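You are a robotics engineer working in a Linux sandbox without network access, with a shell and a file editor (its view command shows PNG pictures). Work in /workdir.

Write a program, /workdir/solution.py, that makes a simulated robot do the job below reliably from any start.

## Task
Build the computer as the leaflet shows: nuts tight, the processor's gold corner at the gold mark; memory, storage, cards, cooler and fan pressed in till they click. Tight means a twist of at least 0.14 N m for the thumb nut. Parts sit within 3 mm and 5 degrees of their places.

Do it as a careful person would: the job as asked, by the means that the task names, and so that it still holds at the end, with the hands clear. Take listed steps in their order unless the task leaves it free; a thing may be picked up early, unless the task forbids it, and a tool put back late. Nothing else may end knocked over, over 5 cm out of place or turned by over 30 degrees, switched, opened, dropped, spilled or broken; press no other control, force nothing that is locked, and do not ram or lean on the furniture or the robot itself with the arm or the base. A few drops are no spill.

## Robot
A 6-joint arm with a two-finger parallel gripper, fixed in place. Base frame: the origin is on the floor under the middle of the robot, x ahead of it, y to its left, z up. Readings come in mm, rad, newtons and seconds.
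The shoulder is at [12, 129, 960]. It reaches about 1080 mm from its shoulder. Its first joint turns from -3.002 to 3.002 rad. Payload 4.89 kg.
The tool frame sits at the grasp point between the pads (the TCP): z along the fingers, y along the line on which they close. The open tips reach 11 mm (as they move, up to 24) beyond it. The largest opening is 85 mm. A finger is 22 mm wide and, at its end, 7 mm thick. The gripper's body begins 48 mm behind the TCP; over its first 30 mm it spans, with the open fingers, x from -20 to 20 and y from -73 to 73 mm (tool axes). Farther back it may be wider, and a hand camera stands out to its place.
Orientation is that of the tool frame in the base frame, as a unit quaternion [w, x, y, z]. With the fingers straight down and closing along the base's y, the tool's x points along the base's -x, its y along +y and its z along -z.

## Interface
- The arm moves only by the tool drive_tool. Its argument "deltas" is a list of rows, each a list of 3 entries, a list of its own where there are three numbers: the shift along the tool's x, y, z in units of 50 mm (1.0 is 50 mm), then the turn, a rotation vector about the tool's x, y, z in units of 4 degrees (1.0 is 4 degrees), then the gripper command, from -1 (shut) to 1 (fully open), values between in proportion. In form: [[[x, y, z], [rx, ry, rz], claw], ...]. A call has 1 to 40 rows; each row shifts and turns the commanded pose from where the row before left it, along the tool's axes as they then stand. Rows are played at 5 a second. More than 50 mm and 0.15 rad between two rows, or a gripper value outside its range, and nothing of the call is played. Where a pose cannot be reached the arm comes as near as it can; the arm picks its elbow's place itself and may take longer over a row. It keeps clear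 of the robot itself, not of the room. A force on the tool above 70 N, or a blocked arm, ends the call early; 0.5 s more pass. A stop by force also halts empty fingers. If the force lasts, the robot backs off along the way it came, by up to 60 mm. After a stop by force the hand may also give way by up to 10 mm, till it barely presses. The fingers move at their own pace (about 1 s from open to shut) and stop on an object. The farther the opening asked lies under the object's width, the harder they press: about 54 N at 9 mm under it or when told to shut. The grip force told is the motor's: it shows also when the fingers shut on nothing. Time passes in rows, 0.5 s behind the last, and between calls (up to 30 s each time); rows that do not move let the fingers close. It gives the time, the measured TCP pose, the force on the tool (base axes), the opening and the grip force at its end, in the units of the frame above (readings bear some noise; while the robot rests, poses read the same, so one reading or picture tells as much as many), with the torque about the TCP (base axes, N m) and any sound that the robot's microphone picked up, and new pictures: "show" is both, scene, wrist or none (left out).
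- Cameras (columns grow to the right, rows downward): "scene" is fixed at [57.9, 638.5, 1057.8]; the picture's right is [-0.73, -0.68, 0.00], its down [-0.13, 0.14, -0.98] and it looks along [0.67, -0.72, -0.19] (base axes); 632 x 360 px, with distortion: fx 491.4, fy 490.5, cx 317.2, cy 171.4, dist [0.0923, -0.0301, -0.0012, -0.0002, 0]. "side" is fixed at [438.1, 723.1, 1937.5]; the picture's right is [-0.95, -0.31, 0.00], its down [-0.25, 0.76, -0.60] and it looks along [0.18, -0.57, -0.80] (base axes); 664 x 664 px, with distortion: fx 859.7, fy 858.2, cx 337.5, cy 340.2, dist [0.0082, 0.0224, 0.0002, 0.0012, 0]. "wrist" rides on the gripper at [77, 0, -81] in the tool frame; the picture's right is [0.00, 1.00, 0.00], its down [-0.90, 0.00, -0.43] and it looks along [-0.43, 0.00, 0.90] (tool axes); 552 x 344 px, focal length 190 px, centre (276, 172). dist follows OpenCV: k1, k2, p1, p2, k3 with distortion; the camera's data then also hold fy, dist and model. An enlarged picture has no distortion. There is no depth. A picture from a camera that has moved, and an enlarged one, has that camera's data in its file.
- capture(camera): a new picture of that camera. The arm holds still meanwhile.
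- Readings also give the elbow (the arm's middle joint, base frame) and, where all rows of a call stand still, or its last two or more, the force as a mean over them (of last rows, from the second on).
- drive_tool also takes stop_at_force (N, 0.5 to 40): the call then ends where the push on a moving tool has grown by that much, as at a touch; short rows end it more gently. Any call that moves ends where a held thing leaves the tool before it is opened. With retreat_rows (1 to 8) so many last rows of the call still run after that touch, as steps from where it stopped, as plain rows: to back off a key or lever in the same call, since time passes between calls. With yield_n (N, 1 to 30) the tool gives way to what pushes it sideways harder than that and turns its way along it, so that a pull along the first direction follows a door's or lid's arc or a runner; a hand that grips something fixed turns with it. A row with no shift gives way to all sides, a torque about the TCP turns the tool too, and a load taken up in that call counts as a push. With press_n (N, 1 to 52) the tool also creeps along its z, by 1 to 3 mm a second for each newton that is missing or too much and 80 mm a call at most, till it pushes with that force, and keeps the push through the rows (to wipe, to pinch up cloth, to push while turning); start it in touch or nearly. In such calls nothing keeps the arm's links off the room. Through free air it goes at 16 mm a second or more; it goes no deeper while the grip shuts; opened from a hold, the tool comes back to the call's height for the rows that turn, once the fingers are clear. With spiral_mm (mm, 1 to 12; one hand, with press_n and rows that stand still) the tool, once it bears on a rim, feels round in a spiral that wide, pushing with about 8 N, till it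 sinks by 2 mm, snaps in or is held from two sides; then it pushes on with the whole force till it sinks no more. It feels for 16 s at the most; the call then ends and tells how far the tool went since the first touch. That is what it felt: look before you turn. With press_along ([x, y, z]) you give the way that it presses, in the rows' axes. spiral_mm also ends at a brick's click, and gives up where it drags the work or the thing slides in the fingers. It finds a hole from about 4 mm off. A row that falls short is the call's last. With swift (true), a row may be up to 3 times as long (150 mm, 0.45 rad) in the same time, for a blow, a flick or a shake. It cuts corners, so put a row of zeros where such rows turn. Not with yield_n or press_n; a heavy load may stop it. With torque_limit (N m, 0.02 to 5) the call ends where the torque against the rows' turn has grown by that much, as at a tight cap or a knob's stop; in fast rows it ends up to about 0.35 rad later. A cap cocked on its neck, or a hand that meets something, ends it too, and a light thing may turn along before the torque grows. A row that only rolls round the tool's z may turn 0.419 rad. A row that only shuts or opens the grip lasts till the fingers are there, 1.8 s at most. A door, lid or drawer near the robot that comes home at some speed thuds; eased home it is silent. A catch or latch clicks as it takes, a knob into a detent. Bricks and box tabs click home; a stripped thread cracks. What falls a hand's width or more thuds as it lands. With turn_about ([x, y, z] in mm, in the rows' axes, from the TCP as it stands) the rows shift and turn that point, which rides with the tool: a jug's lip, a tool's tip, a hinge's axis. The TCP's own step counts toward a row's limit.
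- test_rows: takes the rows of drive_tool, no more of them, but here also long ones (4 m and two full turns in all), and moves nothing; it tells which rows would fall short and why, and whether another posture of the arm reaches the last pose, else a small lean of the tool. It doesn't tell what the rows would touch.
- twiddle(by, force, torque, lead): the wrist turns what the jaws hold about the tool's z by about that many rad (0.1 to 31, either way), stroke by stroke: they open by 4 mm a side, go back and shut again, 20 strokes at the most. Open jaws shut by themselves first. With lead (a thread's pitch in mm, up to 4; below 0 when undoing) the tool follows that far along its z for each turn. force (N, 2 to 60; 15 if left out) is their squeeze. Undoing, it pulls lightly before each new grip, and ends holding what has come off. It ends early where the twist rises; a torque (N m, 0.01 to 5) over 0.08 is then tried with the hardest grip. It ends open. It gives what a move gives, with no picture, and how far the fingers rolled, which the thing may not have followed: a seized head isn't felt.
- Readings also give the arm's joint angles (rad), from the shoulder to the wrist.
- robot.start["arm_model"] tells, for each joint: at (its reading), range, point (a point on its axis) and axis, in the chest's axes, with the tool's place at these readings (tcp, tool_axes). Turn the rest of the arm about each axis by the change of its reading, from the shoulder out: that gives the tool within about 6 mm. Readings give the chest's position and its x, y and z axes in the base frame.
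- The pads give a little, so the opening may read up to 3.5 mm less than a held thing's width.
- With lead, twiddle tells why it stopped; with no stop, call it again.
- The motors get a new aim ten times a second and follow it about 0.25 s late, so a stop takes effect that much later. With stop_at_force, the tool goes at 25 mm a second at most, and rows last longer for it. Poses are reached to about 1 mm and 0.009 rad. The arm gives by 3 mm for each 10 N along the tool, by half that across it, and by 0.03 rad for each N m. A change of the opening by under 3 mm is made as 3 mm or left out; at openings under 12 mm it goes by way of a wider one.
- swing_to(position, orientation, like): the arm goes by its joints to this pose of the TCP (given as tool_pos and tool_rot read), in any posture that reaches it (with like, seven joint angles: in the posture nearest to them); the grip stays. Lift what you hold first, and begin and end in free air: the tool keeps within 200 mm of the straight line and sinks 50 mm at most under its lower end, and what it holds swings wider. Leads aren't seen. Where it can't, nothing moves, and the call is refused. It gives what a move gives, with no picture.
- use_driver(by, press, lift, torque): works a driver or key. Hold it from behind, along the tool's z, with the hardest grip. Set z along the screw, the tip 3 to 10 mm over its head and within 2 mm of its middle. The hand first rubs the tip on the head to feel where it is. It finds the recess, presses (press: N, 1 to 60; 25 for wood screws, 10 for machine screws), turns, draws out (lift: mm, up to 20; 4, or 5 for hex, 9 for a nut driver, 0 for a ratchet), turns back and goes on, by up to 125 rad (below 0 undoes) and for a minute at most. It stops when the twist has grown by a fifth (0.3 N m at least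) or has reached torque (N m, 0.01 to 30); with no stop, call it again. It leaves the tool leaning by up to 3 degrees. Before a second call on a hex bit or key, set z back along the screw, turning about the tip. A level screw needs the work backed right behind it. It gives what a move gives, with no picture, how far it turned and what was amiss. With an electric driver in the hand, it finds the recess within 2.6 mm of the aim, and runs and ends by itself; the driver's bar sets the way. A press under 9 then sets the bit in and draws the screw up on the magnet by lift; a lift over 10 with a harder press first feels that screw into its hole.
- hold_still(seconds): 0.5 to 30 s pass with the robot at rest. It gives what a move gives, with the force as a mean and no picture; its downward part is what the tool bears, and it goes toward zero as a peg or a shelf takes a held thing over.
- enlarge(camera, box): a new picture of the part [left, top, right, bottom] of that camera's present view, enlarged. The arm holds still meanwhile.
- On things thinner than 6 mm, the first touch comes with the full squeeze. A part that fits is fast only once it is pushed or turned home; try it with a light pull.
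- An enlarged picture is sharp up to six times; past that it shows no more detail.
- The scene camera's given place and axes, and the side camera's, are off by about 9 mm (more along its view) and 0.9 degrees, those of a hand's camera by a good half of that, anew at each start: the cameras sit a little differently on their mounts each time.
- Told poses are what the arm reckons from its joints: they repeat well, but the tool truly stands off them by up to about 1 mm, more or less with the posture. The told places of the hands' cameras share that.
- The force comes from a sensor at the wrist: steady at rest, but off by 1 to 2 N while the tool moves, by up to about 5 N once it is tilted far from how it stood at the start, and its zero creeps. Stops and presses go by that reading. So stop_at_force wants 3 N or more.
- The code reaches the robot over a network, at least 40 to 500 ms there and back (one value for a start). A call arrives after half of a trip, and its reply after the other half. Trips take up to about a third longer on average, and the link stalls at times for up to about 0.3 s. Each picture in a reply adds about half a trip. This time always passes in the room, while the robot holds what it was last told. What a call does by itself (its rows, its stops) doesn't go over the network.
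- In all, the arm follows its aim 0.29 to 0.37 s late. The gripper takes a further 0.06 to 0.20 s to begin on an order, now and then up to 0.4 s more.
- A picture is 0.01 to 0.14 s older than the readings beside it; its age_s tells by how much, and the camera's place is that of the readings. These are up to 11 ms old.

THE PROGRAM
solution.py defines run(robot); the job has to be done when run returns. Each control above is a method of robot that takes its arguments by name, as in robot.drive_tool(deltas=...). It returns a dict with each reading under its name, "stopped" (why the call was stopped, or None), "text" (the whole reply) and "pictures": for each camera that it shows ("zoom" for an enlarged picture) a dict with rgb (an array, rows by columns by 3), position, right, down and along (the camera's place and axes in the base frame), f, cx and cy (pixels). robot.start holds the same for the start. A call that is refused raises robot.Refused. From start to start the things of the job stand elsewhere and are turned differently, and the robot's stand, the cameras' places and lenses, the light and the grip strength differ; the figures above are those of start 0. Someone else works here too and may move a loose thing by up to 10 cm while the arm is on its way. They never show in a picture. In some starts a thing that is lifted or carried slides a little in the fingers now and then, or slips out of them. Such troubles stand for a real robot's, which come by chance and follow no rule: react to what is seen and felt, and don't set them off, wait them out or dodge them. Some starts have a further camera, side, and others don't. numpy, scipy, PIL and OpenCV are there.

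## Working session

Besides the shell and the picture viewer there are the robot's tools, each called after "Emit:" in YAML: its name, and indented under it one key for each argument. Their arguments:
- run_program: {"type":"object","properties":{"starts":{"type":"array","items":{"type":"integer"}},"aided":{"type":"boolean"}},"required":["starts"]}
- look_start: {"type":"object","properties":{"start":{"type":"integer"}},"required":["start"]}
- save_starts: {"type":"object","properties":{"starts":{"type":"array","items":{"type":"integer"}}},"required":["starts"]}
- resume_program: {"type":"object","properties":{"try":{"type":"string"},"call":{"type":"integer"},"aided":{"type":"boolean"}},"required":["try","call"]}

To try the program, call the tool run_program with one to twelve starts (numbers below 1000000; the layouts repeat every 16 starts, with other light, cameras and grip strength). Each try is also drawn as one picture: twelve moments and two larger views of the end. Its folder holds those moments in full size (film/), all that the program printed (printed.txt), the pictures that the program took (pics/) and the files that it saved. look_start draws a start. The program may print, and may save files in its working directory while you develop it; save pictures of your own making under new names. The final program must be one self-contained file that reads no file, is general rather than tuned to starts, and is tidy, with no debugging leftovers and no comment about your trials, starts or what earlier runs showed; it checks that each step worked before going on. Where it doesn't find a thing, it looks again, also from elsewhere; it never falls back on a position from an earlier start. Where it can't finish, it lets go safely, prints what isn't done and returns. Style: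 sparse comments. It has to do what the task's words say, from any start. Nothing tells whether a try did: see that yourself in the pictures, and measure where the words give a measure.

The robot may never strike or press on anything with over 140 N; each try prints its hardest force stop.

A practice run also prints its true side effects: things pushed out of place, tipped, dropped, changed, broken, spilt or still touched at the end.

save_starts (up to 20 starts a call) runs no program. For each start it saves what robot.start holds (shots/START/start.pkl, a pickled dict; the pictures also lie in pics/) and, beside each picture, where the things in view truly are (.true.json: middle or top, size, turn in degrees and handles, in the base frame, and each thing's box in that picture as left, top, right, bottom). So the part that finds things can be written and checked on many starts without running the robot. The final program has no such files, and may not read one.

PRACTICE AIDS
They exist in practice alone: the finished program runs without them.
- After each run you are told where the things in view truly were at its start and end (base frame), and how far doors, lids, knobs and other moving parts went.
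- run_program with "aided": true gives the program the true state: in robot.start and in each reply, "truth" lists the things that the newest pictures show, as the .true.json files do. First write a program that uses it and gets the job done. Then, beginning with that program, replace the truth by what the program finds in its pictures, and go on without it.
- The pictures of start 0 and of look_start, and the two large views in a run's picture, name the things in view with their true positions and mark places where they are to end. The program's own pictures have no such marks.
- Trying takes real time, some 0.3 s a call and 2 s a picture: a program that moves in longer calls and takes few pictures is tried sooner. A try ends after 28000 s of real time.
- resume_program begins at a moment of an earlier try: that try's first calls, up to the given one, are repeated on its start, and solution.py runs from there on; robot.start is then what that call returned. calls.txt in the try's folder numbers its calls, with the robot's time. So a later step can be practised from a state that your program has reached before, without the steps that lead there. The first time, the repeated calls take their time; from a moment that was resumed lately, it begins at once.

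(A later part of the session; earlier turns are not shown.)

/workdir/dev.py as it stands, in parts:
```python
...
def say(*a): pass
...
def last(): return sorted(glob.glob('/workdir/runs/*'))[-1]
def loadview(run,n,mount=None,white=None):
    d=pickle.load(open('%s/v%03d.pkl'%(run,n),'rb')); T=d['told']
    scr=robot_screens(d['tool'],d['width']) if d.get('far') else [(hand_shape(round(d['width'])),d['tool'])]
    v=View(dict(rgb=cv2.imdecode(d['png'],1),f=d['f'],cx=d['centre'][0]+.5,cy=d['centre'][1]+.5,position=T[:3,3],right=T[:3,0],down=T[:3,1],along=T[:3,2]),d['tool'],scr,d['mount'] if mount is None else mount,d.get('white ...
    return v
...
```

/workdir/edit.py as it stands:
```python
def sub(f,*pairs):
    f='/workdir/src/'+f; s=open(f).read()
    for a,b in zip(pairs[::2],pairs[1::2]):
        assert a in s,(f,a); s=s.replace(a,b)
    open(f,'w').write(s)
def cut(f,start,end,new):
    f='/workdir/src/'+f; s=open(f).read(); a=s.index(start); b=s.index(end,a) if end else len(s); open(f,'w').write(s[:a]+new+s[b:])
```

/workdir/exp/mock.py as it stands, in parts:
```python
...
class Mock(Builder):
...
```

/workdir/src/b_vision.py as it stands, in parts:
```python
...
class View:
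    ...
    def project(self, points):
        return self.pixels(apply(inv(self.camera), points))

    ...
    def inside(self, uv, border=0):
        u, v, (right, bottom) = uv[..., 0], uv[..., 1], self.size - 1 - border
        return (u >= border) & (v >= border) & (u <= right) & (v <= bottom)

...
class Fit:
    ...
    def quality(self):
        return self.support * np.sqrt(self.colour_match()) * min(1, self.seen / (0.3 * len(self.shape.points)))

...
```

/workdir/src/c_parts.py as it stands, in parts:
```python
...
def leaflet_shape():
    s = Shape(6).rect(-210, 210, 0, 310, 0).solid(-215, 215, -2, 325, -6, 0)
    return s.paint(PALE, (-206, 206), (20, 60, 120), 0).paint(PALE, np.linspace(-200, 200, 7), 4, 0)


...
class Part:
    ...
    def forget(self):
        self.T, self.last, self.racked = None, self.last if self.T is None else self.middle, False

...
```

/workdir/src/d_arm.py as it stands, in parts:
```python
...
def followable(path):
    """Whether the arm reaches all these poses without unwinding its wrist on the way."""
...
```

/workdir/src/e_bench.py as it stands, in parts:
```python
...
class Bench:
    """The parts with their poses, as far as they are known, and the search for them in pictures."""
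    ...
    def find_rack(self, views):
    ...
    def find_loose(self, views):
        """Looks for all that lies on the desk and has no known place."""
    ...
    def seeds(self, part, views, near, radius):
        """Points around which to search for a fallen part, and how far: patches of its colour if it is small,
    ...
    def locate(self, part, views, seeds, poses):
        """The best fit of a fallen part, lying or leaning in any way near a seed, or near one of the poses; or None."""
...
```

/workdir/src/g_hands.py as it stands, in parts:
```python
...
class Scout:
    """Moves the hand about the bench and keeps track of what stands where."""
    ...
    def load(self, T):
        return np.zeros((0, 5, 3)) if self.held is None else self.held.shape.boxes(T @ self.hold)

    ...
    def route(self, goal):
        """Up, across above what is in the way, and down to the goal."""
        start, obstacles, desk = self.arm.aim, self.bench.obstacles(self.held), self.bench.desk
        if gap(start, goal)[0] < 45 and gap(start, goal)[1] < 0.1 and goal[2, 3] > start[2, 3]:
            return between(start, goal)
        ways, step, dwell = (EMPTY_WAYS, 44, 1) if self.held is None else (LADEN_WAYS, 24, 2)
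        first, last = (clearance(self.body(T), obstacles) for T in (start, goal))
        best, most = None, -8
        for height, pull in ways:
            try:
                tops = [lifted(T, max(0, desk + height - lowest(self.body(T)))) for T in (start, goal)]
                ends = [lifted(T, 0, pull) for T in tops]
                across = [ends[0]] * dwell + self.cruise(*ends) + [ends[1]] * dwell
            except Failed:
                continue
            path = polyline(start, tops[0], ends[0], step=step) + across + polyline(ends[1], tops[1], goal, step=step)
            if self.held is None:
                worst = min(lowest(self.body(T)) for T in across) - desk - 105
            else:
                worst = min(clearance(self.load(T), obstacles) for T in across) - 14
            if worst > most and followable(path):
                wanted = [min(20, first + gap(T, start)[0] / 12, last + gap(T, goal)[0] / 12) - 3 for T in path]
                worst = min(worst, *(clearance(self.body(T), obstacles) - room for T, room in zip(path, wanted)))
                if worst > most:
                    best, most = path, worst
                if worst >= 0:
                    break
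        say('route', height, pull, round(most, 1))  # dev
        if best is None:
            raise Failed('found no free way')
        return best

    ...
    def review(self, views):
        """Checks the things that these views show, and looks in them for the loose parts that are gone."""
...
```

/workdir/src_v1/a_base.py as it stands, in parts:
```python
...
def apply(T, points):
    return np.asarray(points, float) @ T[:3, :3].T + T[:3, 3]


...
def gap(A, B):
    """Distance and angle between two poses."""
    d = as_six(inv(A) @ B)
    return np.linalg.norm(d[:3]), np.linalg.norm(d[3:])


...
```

```bash
cd /workdir; python3 - <<'E'
from edit import *
sub('g_hands.py',"""            if worst > most and followable(path):""","""            if worst - height / 100 > most and followable(path):""",
"""                if worst > most:
                    best, most = path, worst
""","""                if worst - height / 100 > most:
                    best, most = path, worst - height / 100
                    chosen = height, pull, round(worst, 1)  # dev
""","best, most = None, -8","best, most = None, -10\n        chosen = None, None, -99  # dev","say('route', height, pull, round(most, 1))","say('route', *chosen)")
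E
grep -n "LOST\|  view\|found\|checkpoint" runs/020_start29/log.txt | grep -A8 "LOST memory" | cut -c1-150 | head -14
python3 - <<'E'
from exp.mock import *
import dev; dev.say=lambda *a: print(*a) if a[0]!='    cand' else None
run='runs/020_start29'
# smoke: survey pieces on old pictures
d=pickle.load(open(run+'/cp025.pkl','rb')) if os.path.exists(run+'/cp025.pkl') else pickle.load(open(sorted(glob.glob(run+'/cp*.pkl'))[0],'rb'))
ns=sorted(int(f[-7:-4]) for f in glob.glob(run+'/v*.pkl')); ns=[n for n in ns if n<=d['calls']]
views=[loadview(run,n,d['arm']['mount'],d['arm']['white']) for n in ns[-8:]]
b=Mock(Bench()); b.bench.tray.T=d['parts']['tray'][0]; b.bench.scenery=[(leaflet_shape(),d['leaflet'])]
t=time.time(); f=b.bench.find_rack(views); print('rack',f.quality(),gap(f.T,d['parts']['rack'][0])); dev.say=lambda *a:None; b.bench.find_loose(views); print([n for n,p in b.bench.parts.items() if p.T is None],time.time()-t)
dev.say=lambda *a: print(*a) if a[0] in('follow',) else None
t=time.time(); Scout.review(b,views[-2:]); print([n for n,p in b.bench.parts.items() if p.T is None],time.time()-t)
for n in ('spacer 1','memory stick 1','fan'):
    p=b.bench.parts[n]; T=p.T; p.forget(); t=time.time(); vs=[v for v in views if v.inside(v.project(p.last[None]))[0]][:3]
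    f=b.bench.locate(p,vs,b.bench.seeds(p,vs,p.last,90),[T]*(n[0]=='m')); print(n,len(vs),f and (f.quality(),np.linalg.norm(apply(f.T,p.shape.middle)-p.last)),time.time()-t); p.T=T
E
```

```text
593:LOST memory stick 1
594:== checkpoint 237 lost cpu 57
596:  view 239 f 190
600:  view 242 f 359
603:found memory stick 1 (array([ 834.46, -439.6 ,  742.69,   -0.01,    0.01,   -1.57]), np.float64(0.72))
607:  view 244 f 458
610:  view 246 f 337
618:  view 252 f 360
623:found memory stick 1 None
rack 0.7999179069396217 (np.float64(0.210076955391785), np.float64(0.0002904323241489126))
[] 28.960890769958496
follow tray [0.06 0.17 0.   0.   0.   0.  ] sup 0.99 0.99 146
follow rack [0. 0. 0. 0. 0. 0.] sup 0.00 0.00 0
[] 0.2632167339324951
spacer 1 2 (np.float64(0.9867425363168897), np.float64(0.6054586539959765)) 1.2001771926879883
memory stick 1 2 (np.float64(0.7849853757810287), np.float64(1.4579583588007972)) 16.812685251235962
fan 3 (np.float64(0.7433820776867504), np.float64(0.046015497017771724)) 13.09254240989685
```

```bash
cd /workdir; python3 - <<'E'
from exp.mock import *
import dev; dev.say=print
p=pickle.load(open('runs/021_start18/scene0.pkl','rb')); print(type(p), [k for k in p] if isinstance(p,dict) else len(p))
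s=pickle.load(open('shots/2/start.pkl','rb')); print({k:(v if k!='rgb' else v.shape) for k,v in s['pictures']['scene'].items()})
print({k:(v if k!='rgb' else v.shape) for k,v in s['pictures']['wrist'].items()})
E
cat runs/021_start18/log.txt | head -20; tail -30 runs/021_start18/solution.py
```

```text
<class 'dict'> ['zoom']
{'position': array([ 143.1,  564.2, 1140.6]), 'right': array([-0.76, -0.64,  0.  ]), 'down': array([-0.18,  0.22, -0.96]), 'along': array([ 0.62, -0.73, -0.29]), 'f': 497.1, 'cx': 317.2, 'cy': 171.4, 'fy': 496.2, 'dist': array([ 0.09, -0.03, -0.  , -0.  ,  0.  ]), 'model': 'radial', 'age_s': 0.118, 'rgb': (360, 632, 3)}
{'position': array([ 301.9, -368.9, 1127.4]), 'right': array([-0.,  1., -0.]), 'down': array([0.9 , 0.  , 0.43]), 'along': array([ 0.43, -0.  , -0.9 ]), 'f': 190.2, 'cx': 276.0, 'cy': 172.0, 'age_s': 0.11, 'rgb': (344, 552, 3)}
STROKE 2.400000000000002 ((0, 0, 13), 0, 22) (np.float64(0.9267537516023345), np.float64(-1.4732462483976676))
TEST -0.8 45 760 would fall short: row 15, 16, 17, 18, 19, 20, 21, 22 (row 15: the arm would meet the robot's body; short by 15.0 mm and 0.0 rad; another posture of the arm reaches the last pose)
TEST -0.8 45 825 would fall short: row 19, 20, 21, 22 (row 19: the arm would meet the robot's body; short by 10.0 mm and 0.0 rad; another posture of the arm reaches the last pose)
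TEST -0.8 45 900 would fall short: row 19, 20, 21, 22 (row 19: the arm would meet the robot's body; short by 9.0 mm and 0.0 rad; another posture of the arm reaches the last pose)
TEST -0.8 65 760 would fall short: row 12, 13, 14, 15, 16, 17, 18, 19, 20, 21, 22 (row 12: the arm would meet the robot's body; short by 23.0 mm and 0.0 rad; no clear posture reaches the last pose from here; it does with the tool turned by [-0.157, 0.157, -0.471] rad about the base axes)
TEST -0.8 65 825 would fall short: row 12, 13, 14, 15, 16, 17, 18, 19, 20, 21, 22 (row 12: the arm would meet the robot's body; short by 13.0 mm and 0.0 rad; no clear posture reaches the last pose from here; it does with the tool turned by [0.157, 0.367, -0.332] rad about the base axes)
TEST -0.8 65 900 would fall short: row 18, 19, 20, 21, 22 (row 18: the arm would meet the robot's body; short by 15.0 mm and 0.0 rad; no clear posture reaches the last pose from here; it does with the tool turned by [0.192, 0.175, 0.0] rad about the base axes)
TEST -0.8 90 760 would fall short: row 8, 9, 10, 11, 12, 13, 14, 15, 16, 17, 18, 19, 20, 21, 22 (row 8: joint 4 at its end (1 is at the shoulder); short by 17.0 mm and 0.0 rad; no clear posture reaches the last pose from here)
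TEST -0.8 90 825 would fall short: row 9, 10, 11, 12, 13, 14, 15, 16, 17, 18, 19, 20, 21, 22 (row 9: joint 4 at its end (1 is at the shoulder); short by 18.0 mm and 0.0 rad; no clear posture reaches the last pose from here)
TEST -0.8 90 900 would fall short: row 11, 12, 13, 14, 15, 16, 17, 18, 19, 20, 21, 22 (row 11: joint 4 at its end (1 is at the shoulder); short by 20.0 mm and 0.0 rad; no clear posture reaches the last pose from here)
TEST -0.3 45 760 would fall short: row 18, 19, 20, 21, 22 (row 18: the arm would meet the robot's body; short by 20.0 mm and 0.0 rad; no clear posture reaches the last pose from here; it does with the tool turned by [-0.07, 0.209, -0.122] rad about the base axes)
TEST -0.3 45 825 would fall short: row 18, 19, 20, 21, 22 (row 18: the arm would meet the robot's body; short by 6.0 mm and 0.0 rad; no clear posture reaches the last pose from here; it does with the tool turned by [-0.07, 0.209, -0.122] rad about the base axes)
TEST -0.3 45 900 would fall short: row 18, 19, 20, 21, 22 (row 18: the arm would meet the robot's body; short by 5.0 mm and 0.0 rad; another posture of the arm reaches the last pose)
TEST -0.3 65 760 would fall short: row 13, 14, 15, 16, 17, 18, 19, 20, 21, 22 (row 13: the arm would meet the robot's body; short by 5.0 mm and 0.0 rad; no clear posture reaches the last pose from here; it does with the tool turned by [-0.209, 0.07, -0.471] rad about the base axes)
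TEST -0.3 65 825 would fall short: row 14, 15, 16, 17, 18, 19, 20, 21, 22 (row 14: the arm would meet the robot's body; short by 16.0 mm and 0.0 rad; no clear posture reaches the last pose from here; it does with the tool turned by [-0.035, 0.401, -0.332] rad about the base axes)
TEST -0.3 65 900 would fall short: row 17, 18, 19, 20, 21, 22 (row 17: the arm would meet the robot's body; short by 11.0 mm and 0.0 rad; no clear posture reaches the last pose from here; it does with the tool turned by [-0.035, 0.401, -0.332] rad about the base axes)
TEST -0.3 90 760 would fall short: row 7, 8, 9, 10, 11, 12, 13, 14, 15, 16, 17, 18, 19, 20, 21, 22 (row 7: joint 4 at its end (1 is at the shoulder); short by 15.0 mm and 0.0 rad; no clear posture reaches the last pose from here)
TEST -0.3 90 825 would fall short: row 8, 9, 10, 11, 12, 13, 14, 15, 16, 17, 18, 19, 20, 21, 22 (row 8: joint 4 at its end (1 is at the shoulder); short by 16.0 mm and 0.0 rad; no clear posture reaches the last pose from here)
TEST -0.3 90 900 would fall short: row 10, 11, 12, 13, 14, 15, 16, 17, 18, 19, 20, 21, 22 (row 10: joint 4 at its end (1 is at the shoulder); short by 19.0 mm and 0.0 rad; no clear posture reaches the last pose from here)
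TEST 0.35 45 760 would fall short: row 18, 19, 20, 21, 22 (row 18: the arm would meet the robot's body; short by 20.0 mm and 0.0 rad; no clear posture reaches the last pose from here; it does with the tool turned by [-0.175, -0.07, -0.192] rad about the base axes)
    return [[(s[:3]/50).tolist(),(s[3:]/(4*DEG)).tolist(),0.0] for s in (as_six(inv(A)@B) for A,B in zip(path,path[1:]))]
def run(robot):
    b,arm,P,S=begin(robot)
    seat=S['nut 3']; part=b.held; goal=b.goal(seat); grip,first,last=b.stroke(part,goal); grip=b.grasp
    for way in (-0.8,-0.3,0.35):
        for tilt in (45,65,90):
            for z in (760,825,900):
                path=[arm.aim,turn(Z,way)@shift(750,0,950)@hand(0,tilt*DEG)]+[turn(Z,way)@shift(r,0,z)@hand(0,tilt*DEG) for r in range(800,380,-20)]
                say('TEST',way,tilt,z,robot.test_rows(deltas=rows_of(path))['text'].replace('\n',' | ')[:300])
    axis=shift(*(arm.at@b.hold)[:2,3],goal[2,3]+TURNING_HEIGHT)
    pressed=inv(axis)@raised(arm.aim,-1)
    arm.play([axis@turn(Z,-a)@pressed for a in np.arange(0,1.5,0.12)],torque_limit=0.2)
    b.let_go(grip.gape)
    yaws=np.linspace(first,last,20); path=[axis@turn(Z,y)@grip.T for y in yaws]
    for k,opt in enumerate(({},dict(yield_n=3),dict(yield_n=3),dict(yield_n=5),dict(yield_n=3,about=1),dict(yield_n=3,about=1),{})):
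        near=np.argmin(np.abs(wrap(yaws-yaw_of(arm.aim@inv(grip.T)))))
        arm.opening=grip.opening(); arm.settled=0
        arm.glide([arm.aim]+polyline(arm.aim,path[near])+path[:near][::-1]); arm.move(path[0])
        say('stroke',k,opt)
        arm.grip(grip.width-3)
        if opt.get('about'):
            w=arm.aim[2,:3]*(yaws[1]-yaws[0])/(4*DEG); pt=apply(inv(arm.aim),axis[:3,3]+(0,0,10))
            arm.read(b.arm.robot.drive_tool(deltas=[[[0,0,0],w.tolist(),(grip.width-3)/42.5-1]]*19,turn_about=pt.tolist(),yield_n=3))
            log('play',arm,[arm.aim,path[-1]],opt); arm.aim=arm.at.copy()
        else:
            arm.play(path[1:],**opt)
            if opt: arm.aim=arm.at.copy()
        say('  nut in hand at',(arm.at@inv(grip.T))[:3,3])
    for k,box in enumerate(([200,110,450,252],[290,150,395,210])):
        pickle.dump(robot.enlarge(camera='scene',box=box)['pictures'],open('scene%d.pkl'%k,'wb'))
```

```bash
cd /workdir; ls; wc -l src/*.py; cat mk.sh; cat exp/all.py exp/common.py; ls runs | tail -5
```

```text
__pycache__
cal
dev.py
edit.py
exp
exp_head.py
mk.sh
ov.py
pics
runs
shots
show.sh
show2.sh
solution.py
src
src_v1
start0
tr.py
util.py
    87 src/a_base.py
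   394 src/b_vision.py
   237 src/c_parts.py
   305 src/d_arm.py
   215 src/e_bench.py
   188 src/f_grips.py
   389 src/g_hands.py
   389 src/h_job.py
    63 src/z_dev.py
  2267 total
#!/bin/bash
# mk.sh exp.py [checkpoint.pkl] : dev build = src + dev layer + experiment (overrides run); STATE holds the checkpoint
cat src/[a-z]_*.py > solution.py
if [ -n "$2" ]; then python3 -c "import zlib,base64;print('STATE=%r'%base64.b64encode(zlib.compress(open('$2','rb').read())))" >> solution.py; else echo "STATE=None" >> solution.py; fi
cat exp/common.py $1 >> solution.py; python3 -m py_compile solution.py
def run(robot):
    b,arm,P,S=begin(robot)
    if not STATE: b.survey(); checkpoint(b,'surveyed')
    for s in b.seats:
        if s not in b.done and not attempt(b,s) and s.name in('mainboard',): break
    b.withdraw(); say('END',len(b.done)); print('done',len(b.done))
import traceback
def begin(robot):
    d=unpack(STATE) if STATE else None
    b=Builder(Counting(robot))
    if d: restore(b,d)
    return b,b.arm,b.bench.parts,{s.name:s for s in b.seats}
def attempt(b,seat):
    say('START',seat.name)
    try:
        b.complete(seat); return True
    except Exception as e:
        say('FAILED',seat.name,repr(e)); checkpoint(b,'failed'); print('FAILED',seat.name,repr(e)[:80])
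        if not isinstance(e,Failed): say(traceback.format_exc())
        try: b.withdraw()
        except Exception: say(traceback.format_exc())
        b.bench.parts[seat.name].fixed=True; b.due=b.arm.caught
        return False
020_start25
020_start28
020_start29
020_start30
021_start18
```

```bash
cd /workdir; cat src/a_base.py src/b_vision.py
```

```text
"""Builds the computer of the leaflet. Lengths are in mm, angles in rad, poses are 4x4 matrices."""
import copy
import functools

import cv2
import numpy as np
from scipy.spatial.transform import Rotation

X, Y, Z = np.eye(3)
DEG = np.pi / 180


class Failed(Exception):
    """A step that could not be done."""


class Lost(Failed):
    """The held part has left the jaws."""


def unit(v):
    return v / np.linalg.norm(v, axis=-1, keepdims=True)


def cross(a, b):
    return np.array([a[1] * b[2] - a[2] * b[1], a[2] * b[0] - a[0] * b[2], a[0] * b[1] - a[1] * b[0]])


def pose(p=(0, 0, 0), rotation=None):
    T = np.eye(4)
    T[:3, 3] = p
    if rotation is not None:
        T[:3, :3] = rotation
    return T


def shift(x=0.0, y=0.0, z=0.0):
    return pose((x, y, z))


def turn(axis, angle=1.0):
    return pose(rotation=Rotation.from_rotvec(np.asarray(axis, float) * angle).as_matrix())


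def flat(x, y, z, yaw):
    return shift(x, y, z) @ turn(Z, yaw)


def inv(T):
    return pose(-T[:3, :3].T @ T[:3, 3], T[:3, :3].T)


def apply(T, points):
    return np.asarray(points, float) @ T[:3, :3].T + T[:3, 3]


def nudge(six):
    return pose(six[:3], Rotation.from_rotvec(six[3:]).as_matrix())


def as_six(T):
    return np.r_[T[:3, 3], Rotation.from_matrix(T[:3, :3]).as_rotvec()]


def yaw_of(T):
    return np.arctan2(T[1, 0], T[0, 0])


def wrap(angle, period=2 * np.pi):
    return (angle + period / 2) % period - period / 2


def gap(A, B):
    """Distance and angle between two poses."""
    d = as_six(inv(A) @ B)
    return np.linalg.norm(d[:3]), np.linalg.norm(d[3:])


def raised(T, height):
    return shift(z=height) @ T


def blend(A, B, t):
    rotation = A[:3, :3] @ Rotation.from_rotvec(as_six(inv(A) @ B)[3:] * t).as_matrix()
    return pose(A[:3, 3] * (1 - t) + B[:3, 3] * t, rotation)


# ---------------------------------------------------------------- models and pictures

RED, BROWN, COPPER, GOLD, GREEN, BLUE, NAVY, BLACK, DARK, PALE = range(10)


class Shape:
    """Edge samples of a part, spots of known colour, and the boxes that make up its body."""

    def __init__(self, step=2.0):
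        self.step = step
        self.points, self.tangents, self.bulge = np.zeros((0, 3)), np.zeros((0, 3)), np.zeros(0)
        self.low, self.high = np.zeros((0, 3)), np.zeros((0, 3))
        self.spots, self.colours = np.zeros((0, 3)), np.zeros(0, int)

    def add(self, points, tangents, bulge=0.0):
        self.points = np.vstack([self.points, points])
        self.tangents = np.vstack([self.tangents, np.broadcast_to(tangents, points.shape)])
        self.bulge = np.r_[self.bulge, np.full(len(points), bulge)]
        return self

    def line(self, a, b, bulge=0.0):
        a, b = np.array(a, float), np.array(b, float)
        length = np.linalg.norm(b - a)
        if length > 2.5:
            t = np.linspace(1 / length, 1 - 1 / length, max(2, int(length / self.step)))
            self.add(a + t[:, None] * (b - a), (b - a) / length, bulge)
        return self

    def loop(self, corners):
        for a, b in zip(corners, corners[1:] + corners[:1]):
            self.line(a, b)
        return self

    def rect(self, x0, x1, y0, y1, z):
        return self.loop([(x0, y0, z), (x1, y0, z), (x1, y1, z), (x0, y1, z)])

    def circle(self, centre, radius, u=X, v=Y):
        a = np.linspace(0, 2 * np.pi, max(16, int(2 * np.pi * radius / self.step)), endpoint=False)[:, None]
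        return self.add(centre + radius * (np.cos(a) * u + np.sin(a) * v), np.cos(a) * v - np.sin(a) * u)

    def solid(self, x0, x1, y0, y1, z0, z1):
        self.low = np.vstack([self.low, (x0, y0, z0)])
        self.high = np.vstack([self.high, (x1, y1, z1)])
        return self

    def box(self, x0, x1, y0, y1, z0, z1, foot=True):
        self.rect(x0, x1, y0, y1, z1)
        if foot:
            self.rect(x0, x1, y0, y1, z0)
        for x in (x0, x1):
            for y in (y0, y1):
                self.line((x, y, z0), (x, y, z1))
        return self.solid(x0, x1, y0, y1, z0, z1)

    def walls(self, x, y, dx, dy, wall, z0, z1):
        """A rim around an opening that reaches dx and dy either way from (x, y)."""
        x0, x1, y0, y1 = x - dx - wall, x + dx + wall, y - dy - wall, y + dy + wall
        self.rect(x0, x1, y0, y1, z1).rect(x0, x1, y0, y1, z0).rect(x - dx, x + dx, y - dy, y + dy, z1)
        self.solid(x0, x - dx, y0, y1, z0, z1).solid(x + dx, x1, y0, y1, z0, z1)
        return self.solid(x0, x1, y0, y - dy, z0, z1).solid(x0, x1, y + dy, y1, z0, z1)

    def rod(self, x, y, z0, z1, radius):
        for bulge in (radius, -radius):
            self.line((x, y, z0), (x, y, z1), bulge)
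        return self

    def drum(self, x, y, z0, z1, radius, foot=True):
        self.rod(x, y, z0, z1, radius).circle((x, y, z1), radius)
        if foot:
            self.circle((x, y, z0), radius)
        for a in np.radians([15, 35, 55, 75]):
            dx, dy = radius * np.cos(a), radius * np.sin(a)
            self.solid(x - dx, x + dx, y - dy, y + dy, z0, z1)
        return self

    def paint(self, colour, xs, ys, zs):
        spots = np.stack(np.meshgrid(xs, ys, zs), -1).reshape(-1, 3)
        self.spots, self.colours = np.vstack([self.spots, spots]), np.r_[self.colours, np.full(len(spots), colour)]
        return self

    def include(self, other, offset):
        for name in ('points', 'low', 'high', 'spots'):
            setattr(self, name, np.vstack([getattr(self, name), getattr(other, name) + offset]))
        for name in ('tangents', 'bulge', 'colours'):
            setattr(self, name, np.concatenate([getattr(self, name), getattr(other, name)]))
        return self

    @property
    def middle(self):
        volumes = np.prod(self.high - self.low, axis=1)
        return volumes @ (self.low + self.high) / 2 / volumes.sum()

    def corners(self, T):
        mix = np.array(list(np.ndindex(2, 2, 2)))[:, None]
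        return apply(T, (self.low * mix + self.high * (1 - mix)).reshape(-1, 3))

    def boxes(self, T):
        """Rows of centre, three axes and half sizes, for the solids at this pose."""
        axes = np.broadcast_to(T[:3, :3].T, (len(self.low), 3, 3))
        centres, halves = apply(T, (self.low + self.high) / 2), (self.high - self.low) / 2
        return np.concatenate([centres[:, None], axes, halves[:, None]], 1)

    def hides(self, eye, points, margin=-0.15):
        """Which of the points are out of sight from the eye, all in the shape's frame."""
        if not len(self.low) or not len(points):
            return np.zeros(len(points), bool)
        ray = (points - eye)[:, None, :]
        ray = np.where(np.abs(ray) < 1e-9, 1e-9, ray)
        a, b = (self.low - margin - eye) / ray, (self.high + margin - eye) / ray
        near, far = np.minimum(a, b).max(2), np.maximum(a, b).min(2)
        return ((near < far) & (near < 1) & (far > 0)).any(1)


def camera_pose(picture):
    axes = np.stack([picture[k] for k in ('right', 'down', 'along')], 1).astype(float)
    return pose(picture['position'], Rotation.from_matrix(axes).as_matrix())


class View:
    """A picture with its camera. The mount corrects the camera's told place, white its colour cast.
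    Screens are the robot's own bodies, as (shape, pose) pairs."""

    def __init__(self, picture, tool, screens, mount, white):
        self.rgb = np.ascontiguousarray(picture['rgb'])
        self.f, self.centre = float(picture['f']), np.float32([picture['cx'], picture['cy']]) - 0.5
        self.told, self.tool, self.screens, self.mount, self.white = camera_pose(picture), tool, screens, mount, white
        self.size = np.array(self.rgb.shape[1::-1])
        self.blurred = {}

    @property
    def camera(self):
        return self.told @ self.mount

    def from_tool(self):
        """The same view in the tool's frame, in which a held part stands still."""
        view, back = copy.copy(self), inv(self.tool)
        view.told, view.tool, view.screens = back @ self.told, np.eye(4), [(s, back @ T) for s, T in self.screens]
        return view

    def pixels(self, local):
        return self.f * local[..., :2] / np.maximum(local[..., 2:], 1) + self.centre

    def project(self, points):
        return self.pixels(apply(inv(self.camera), points))

    def on_level(self, uv, z):
        camera = self.camera
        uv = (np.asarray(uv, float) - self.centre) / self.f
        ray = np.concatenate([uv, np.ones(uv.shape[:-1] + (1,))], -1) @ camera[:3, :3].T
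        return camera[:3, 3] + ray * (z - camera[2, 3]) / ray[..., 2:]

    def inside(self, uv, border=0):
        u, v, (right, bottom) = uv[..., 0], uv[..., 1], self.size - 1 - border
        return (u >= border) & (v >= border) & (u <= right) & (v <= bottom)

    def sample(self, uv, blur=0.7):
        """Colours at these pixels, on a scale that lifts the dark ones."""
        if blur not in self.blurred:
            self.blurred[blur] = cv2.GaussianBlur(16 * np.sqrt(self.rgb.astype(np.float32) + 8), (0, 0), blur)
        flat_uv = uv.reshape(-1, 2).astype(np.float32)
        grid = np.zeros((-(-len(flat_uv) // 1024) * 1024, 2), np.float32)
        grid[:len(flat_uv)] = flat_uv
        colours = cv2.remap(self.blurred[blur], grid.reshape(-1, 1024, 2), None, cv2.INTER_LINEAR,
                            borderMode=cv2.BORDER_REPLICATE)
        return colours.reshape(-1, 3)[:len(flat_uv)].reshape(uv.shape[:-1] + (3,))

    def masks(self):
        rgb = cv2.GaussianBlur(self.rgb / (255 * self.white), (0, 0), 0.7).astype(np.float32)
        hue, rich, bright = cv2.split(cv2.cvtColor(rgb, cv2.COLOR_RGB2HSV))
        hue, usual = (hue + 30) % 360 - 30, np.percentile(bright, 65)
        rich = rich * (bright > 0.06)
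        bands = [(-20, 6, 0.3), (2, 17, 0.3), (12, 35, 0.35), (33, 68, 0.22), (100, 175, 0.22), (190, 250, 0.28),
                 (210, 250, 0.66)]
        masks = [(hue > low) & (hue < high) & (rich > least) for low, high, least in bands]
        masks += [(bright < share * usual) & (rich < 0.4) for share in (0.45, 0.72)]
        return np.array(masks + [(bright > 0.95 * usual) & (rich < 0.25)])

    def coloured(self, uv, colours):
        u, v = np.moveaxis(np.clip(np.rint(uv), 0, self.size - 1).astype(int), -1, 0)
        return self.masks[colours, v, u] & self.inside(uv)

    def blobs(self, colour, level, least, most):
        """Middles, on that level, of the patches of a colour whose area lies between least and most."""
        mask = self.masks[colour].astype(np.uint8)
        scale = (self.camera[2, 3] - level) / self.f
        kernel = np.ones((1 + 2 * int(np.sqrt(least) / scale / 8),) * 2, np.uint8)
        mask = cv2.morphologyEx(cv2.morphologyEx(mask, cv2.MORPH_CLOSE, kernel), cv2.MORPH_OPEN, kernel)
        found = []
        for contour in cv2.findContours(mask, cv2.RETR_LIST, cv2.CHAIN_APPROX_NONE)[0]:
            if len(contour) < 5 or cv2.contourArea(contour, True) > 0:
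                continue
            rim = self.on_level(contour[:, 0], level)
            if np.all((rim - self.camera[:3, 3]) @ self.camera[:3, 2] > 0):
                middle, sides, _ = cv2.minAreaRect(rim[:, :2].astype(np.float32))
                if least < (sides[0] + scale) * (sides[1] + scale) < most:
                    found.append(np.r_[middle, level])
        return found

    def blocked(self, points, others=()):
        """Which points the robot or the other (shape, pose) pairs cover."""
        hidden = np.zeros(len(points), bool)
        for shape, T, margin in [(*thing, 0.3) for thing in self.screens] + [(*thing, -0.1) for thing in others]:
            back = inv(T)
            hidden |= shape.hides(apply(back, self.camera[:3, 3]), apply(back, points), margin)
        return hidden

    def outline(self, shape, T, others=()):
        """The shape's edge points and tangents that this view should show, in the shape's frame."""
        eye = apply(inv(T), self.camera[:3, 3])
        side = np.cross(shape.tangents, unit(shape.points - eye))
        slant = np.linalg.norm(side, axis=1)
        points = shape.points + shape.bulge[:, None] * side / np.maximum(slant, 1e-6)[:, None]
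        local = apply(inv(self.camera) @ T, points)
        keep = np.flatnonzero(self.inside(self.pixels(local), 4) & (local[:, 2] > 20) & (slant > 0.25))
        keep = keep[~shape.hides(eye, points[keep])]
        keep = keep[~self.blocked(apply(T, points[keep]), others)]
        return points[keep], shape.tangents[keep]

    def spots(self, shape, T, others=()):
        """The shape's coloured spots that this view should show, and their colours."""
        local = apply(inv(self.camera) @ T, shape.spots)
        keep = self.inside(self.pixels(local), 2) & (local[:, 2] > 20)
        keep &= ~shape.hides(apply(inv(T), self.camera[:3, 3]), shape.spots)
        keep &= ~self.blocked(apply(T, shape.spots), others)
        return shape.spots[keep], shape.colours[keep]

    def edges_near(self, T, points, tangents, reach):
        """Pixel, normal, mm per pixel, and offsets and strengths of the edges that cross each normal."""
        to_camera = inv(self.camera) @ T
        local = apply(to_camera, points)
        uv = self.pixels(local)
        along = unit(self.pixels(apply(to_camera, points + 0.2 * tangents)) - uv)
        normal = along[:, ::-1] * (1, -1)
        scale = local[:, 2] / self.f
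        half = int(np.clip(reach / np.median(scale), 3, 60)) + 2
        steps = np.arange(-half, half + 1.0)
        spread = np.linspace(-1, 1, 5)[:, None] * np.clip(0.7 / np.median(scale), 1, 4)
        profile = self.sample(uv[:, None, None] + steps[:, None, None] * normal[:, None, None]
                              + spread * along[:, None, None]).mean(2)
        slope = np.linalg.norm(profile[:, 2:] - profile[:, :-2], axis=2) / 2
        a, b, c = slope[:, :-2], slope[:, 1:-1], slope[:, 2:]
        peak = (b > a) & (b >= c) & (b > 2.0)
        offset = steps[2:-2] + 0.5 * (a - c) / np.minimum(a - 2 * b + c, -1e-6)
        peak &= self.inside(uv[:, None] + offset[..., None] * normal[:, None], 1.5)
        return uv, normal, scale, offset, np.where(peak, b, 0)


PLANAR = (50, 50, 1e-3, 1e-6, 1e-6, 1)
FREE = (50, 50, 20, 0.3, 0.3, 1)


class Fit:
    """A shape's pose, fitted to the edges in some views. Slack is how far each of its six coordinates may stray."""

    def __init__(self, shape, T, views, slack=PLANAR, others=(), frame=None):
        self.shape, self.T, self.views, self.others = shape, T, views, others
        self.frame = np.eye(4) if frame is None else frame
        self.start, self.slack = T, np.array(slack, float)
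        self.seen, self.support, self.sigma = 0, 0.0, np.full(6, np.inf)

    def measure(self, reach):
        self.marks = []
        for view in self.views:
            points, tangents = view.outline(self.shape, self.T, self.others)
            if len(points):
                self.marks.append((view, points) + view.edges_near(self.T, points, tangents, reach))

    def equations(self, width):
        """Normal equations for the pose (first six) and the camera's mount (last six)."""
        H, g, self.hits = np.zeros((12, 12)), np.zeros(12), []
        for view, points, uv, normal, scale, offset, strength in self.marks:
            to_camera = inv(view.camera) @ self.T
            local = apply(to_camera, points)
            miss = (offset - ((view.pixels(local) - uv) * normal).sum(1)[:, None]) * scale[:, None]
            spread = np.maximum(width, 0.7 * scale)[:, None]
            weight = strength / (strength + 6) * np.exp(-0.5 * (miss / spread) ** 2)
            rows = np.arange(len(points))
            best = weight.argmax(1)
            miss, weight = miss[rows, best], weight[rows, best]
            pull = np.c_[normal, -(normal * local[:, :2]).sum(1) / local[:, 2]]
            own = pull @ to_camera[:3, :3] @ self.frame[:3, :3]
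            J = np.c_[own, np.cross(apply(inv(self.frame), points), own), -pull, -np.cross(local, pull)]
            trust = weight / np.maximum(0.5, 1.5 * scale) ** 2
            H += J.T @ (J * trust[:, None])
            g += J.T @ (miss * trust)
            self.hits.append(np.minimum(1, weight / 0.3) * (np.abs(miss) < np.maximum(0.5, 1.2 * scale)))
        self.seen = sum(map(len, self.hits))
        self.support = sum(hits.sum() for hits in self.hits) / max(self.seen, 1)
        strayed = as_six(inv(self.start @ self.frame) @ self.T @ self.frame)
        H[:6, :6] += np.diag(self.slack ** -2)
        g[:6] -= strayed / self.slack ** 2
        return H, g

    def move(self, six):
        self.T = self.T @ self.frame @ nudge(six) @ inv(self.frame)

    def refine(self, widths=(1.0, 0.5, 0.3)):
        for width in widths:
            self.measure(3 * width + 0.5)
            for _ in range(6):
                H, g = self.equations(width)
                self.move(np.linalg.solve(H[:6, :6], g[:6]))
        self.sigma = np.sqrt(np.diag(np.linalg.inv(H[:6, :6])))
        return self

    def colour_match(self):
        hits = [view.coloured(view.project(apply(self.T, spots)), colours)
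                for view in self.views for spots, colours in [view.spots(self.shape, self.T, self.others)]]
        return (np.concatenate(hits).sum() + 0.5) / (sum(map(len, hits)) + 1)

    def quality(self):
        return self.support * np.sqrt(self.colour_match()) * min(1, self.seen / (0.3 * len(self.shape.points)))

    def evidence(self, other):
        """The support among those edges that would show elsewhere in the other fit."""
        total, count = 4.0, 8
        for (view, points, _, normal, scale, _, _), hits in zip(self.marks, self.hits):
            moved = view.project(apply(other.T, points)) - view.project(apply(self.T, points))
            telling = np.abs((moved * normal).sum(1)) * scale > 0.8
            total, count = total + hits[telling].sum(), count + telling.sum()
        return total / count

    def search(self, spans, grain):
        """Moves to the best pose on a grid that reaches spans either way in each of the six coordinates."""
        self.score = 0.0
        sights = [(view, *view.outline(self.shape, self.T, self.others), *view.spots(self.shape, self.T, self.others))
                  for view in self.views]
        sights = [s for s in sights if len(s[1]) > 3]
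        if not sights:
            return self
        arm = np.sqrt(np.mean(apply(inv(self.frame), np.vstack([s[1] for s in sights])) ** 2) * 3)
        axes = [np.linspace(-s, s, 2 * int(np.ceil(s * (arm if k > 2 else 1) / grain)) + 1)
                for k, s in enumerate(spans)]
        grid = np.stack(np.meshgrid(*axes, indexing='ij'), -1).reshape(-1, 6).astype(np.float32)
        turns = Rotation.from_rotvec(grid[:, 3:]).as_matrix().astype(np.float32)
        edges, colour = np.zeros((2, len(grid)))
        total, used, painted = sum(len(s[1]) for s in sights), 0, 0
        for view, points, tangents, spots, colours in sights:
            pick = np.linspace(0, len(points) - 1, min(len(points), 3 + 200 * len(points) // total)).astype(int)
            used, painted = used + len(pick), painted + len(spots)
            to_camera = (inv(view.camera) @ self.T @ self.frame).astype(np.float32)
            points, spots = (apply(inv(self.frame), p).astype(np.float32) for p in (points[pick], spots))
            tangents = (tangents[pick] @ self.frame[:3, :3]).astype(np.float32)
            blur = max(0.8, round(grain * view.f / np.median(apply(to_camera, points)[:, 2])) / 2)
            for i in range(0, len(grid), 500):
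                R = (to_camera[:3, :3] @ turns[i:i + 500]).transpose(0, 2, 1)
                origin = (grid[i:i + 500, :3] @ to_camera[:3, :3].T + to_camera[:3, 3])[:, None]
                local = points @ R + origin
                uv = view.pixels(local)
                along = view.pixels(local + tangents @ R) - uv
                normal = along[..., ::-1] * np.float32([blur, -blur]) / np.hypot(along[..., :1], along[..., 1:] + 1e-6)
                step = view.sample(uv + normal, blur) - view.sample(uv - normal, blur)
                step = np.sqrt(np.einsum('...k,...k', step, step))
                edges[i:i + 500] += (step / (step + 15) * view.inside(uv)).sum(1)
                colour[i:i + 500] += view.coloured(view.pixels(spots @ R + origin), colours).sum(1)
        score = edges / used + 0.4 * colour / (painted + 2)
        self.score = score.max()
        self.move(grid[score.argmax()].astype(float))
        return self


def calibrate(fit, mount):
    """Fits the pose and, in place, the mount that the views share. Each view first finds its edges alone."""
    alone = [Fit(fit.shape, fit.T, [view], (20, 20, 10, 0.02, 0.02, 0.03), fit.others) for view in fit.views]
    alone = [f.search((15, 15, 8, 0, 0, 0.015), 3).refine((2, 1, 0.5)) for f in alone]
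    fit.marks = [mark for f in alone if f.support > 0.6 for mark in f.marks]
    slack = np.array([8, 8, 8, 0.02, 0.02, 0.02])
    for width in (20, 5, 2, 1, 0.5, 0.3):
        if width < 2:
            fit.measure(3 * width + 0.5)
        for _ in range(6):
            H, g = fit.equations(width)
            H[6:, 6:] += np.diag(slack ** -2)
            g[6:] -= as_six(mount) / slack ** 2
            step = np.linalg.solve(H, g)
            fit.move(step[:6])
            mount[:] = mount @ nudge(step[6:])
    return fit


def register(view, shape, T, point, span, others):
    """Corrects, in place, the mount of a far view so that it shows the shape at T; False if it doesn't fit."""
    frame = inv(T) @ pose(point, view.camera[:3, :3])
    fit = Fit(shape, T, [view], (span, span, span / 2) + (span / 1500,) * 3, others, frame)
    if span > 10:
        fit.search((span, span, 0, 0, 0, 0.02), 3).refine((3, 2))
    fit.search((2, 2, 0, 0, 0, 0), 0.7).refine()
    say('register', (as_six(inv(T @ frame) @ fit.T @ frame) * (1, 1, 1, 1e3, 1e3, 1e3)).round(1), 'sup %.2f' % fit.support, fit.seen)  # dev
    if fit.support > 0.5:
        view.mount[:] = inv(view.told) @ T @ inv(fit.T) @ view.camera
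    return bool(fit.support > 0.5)
```

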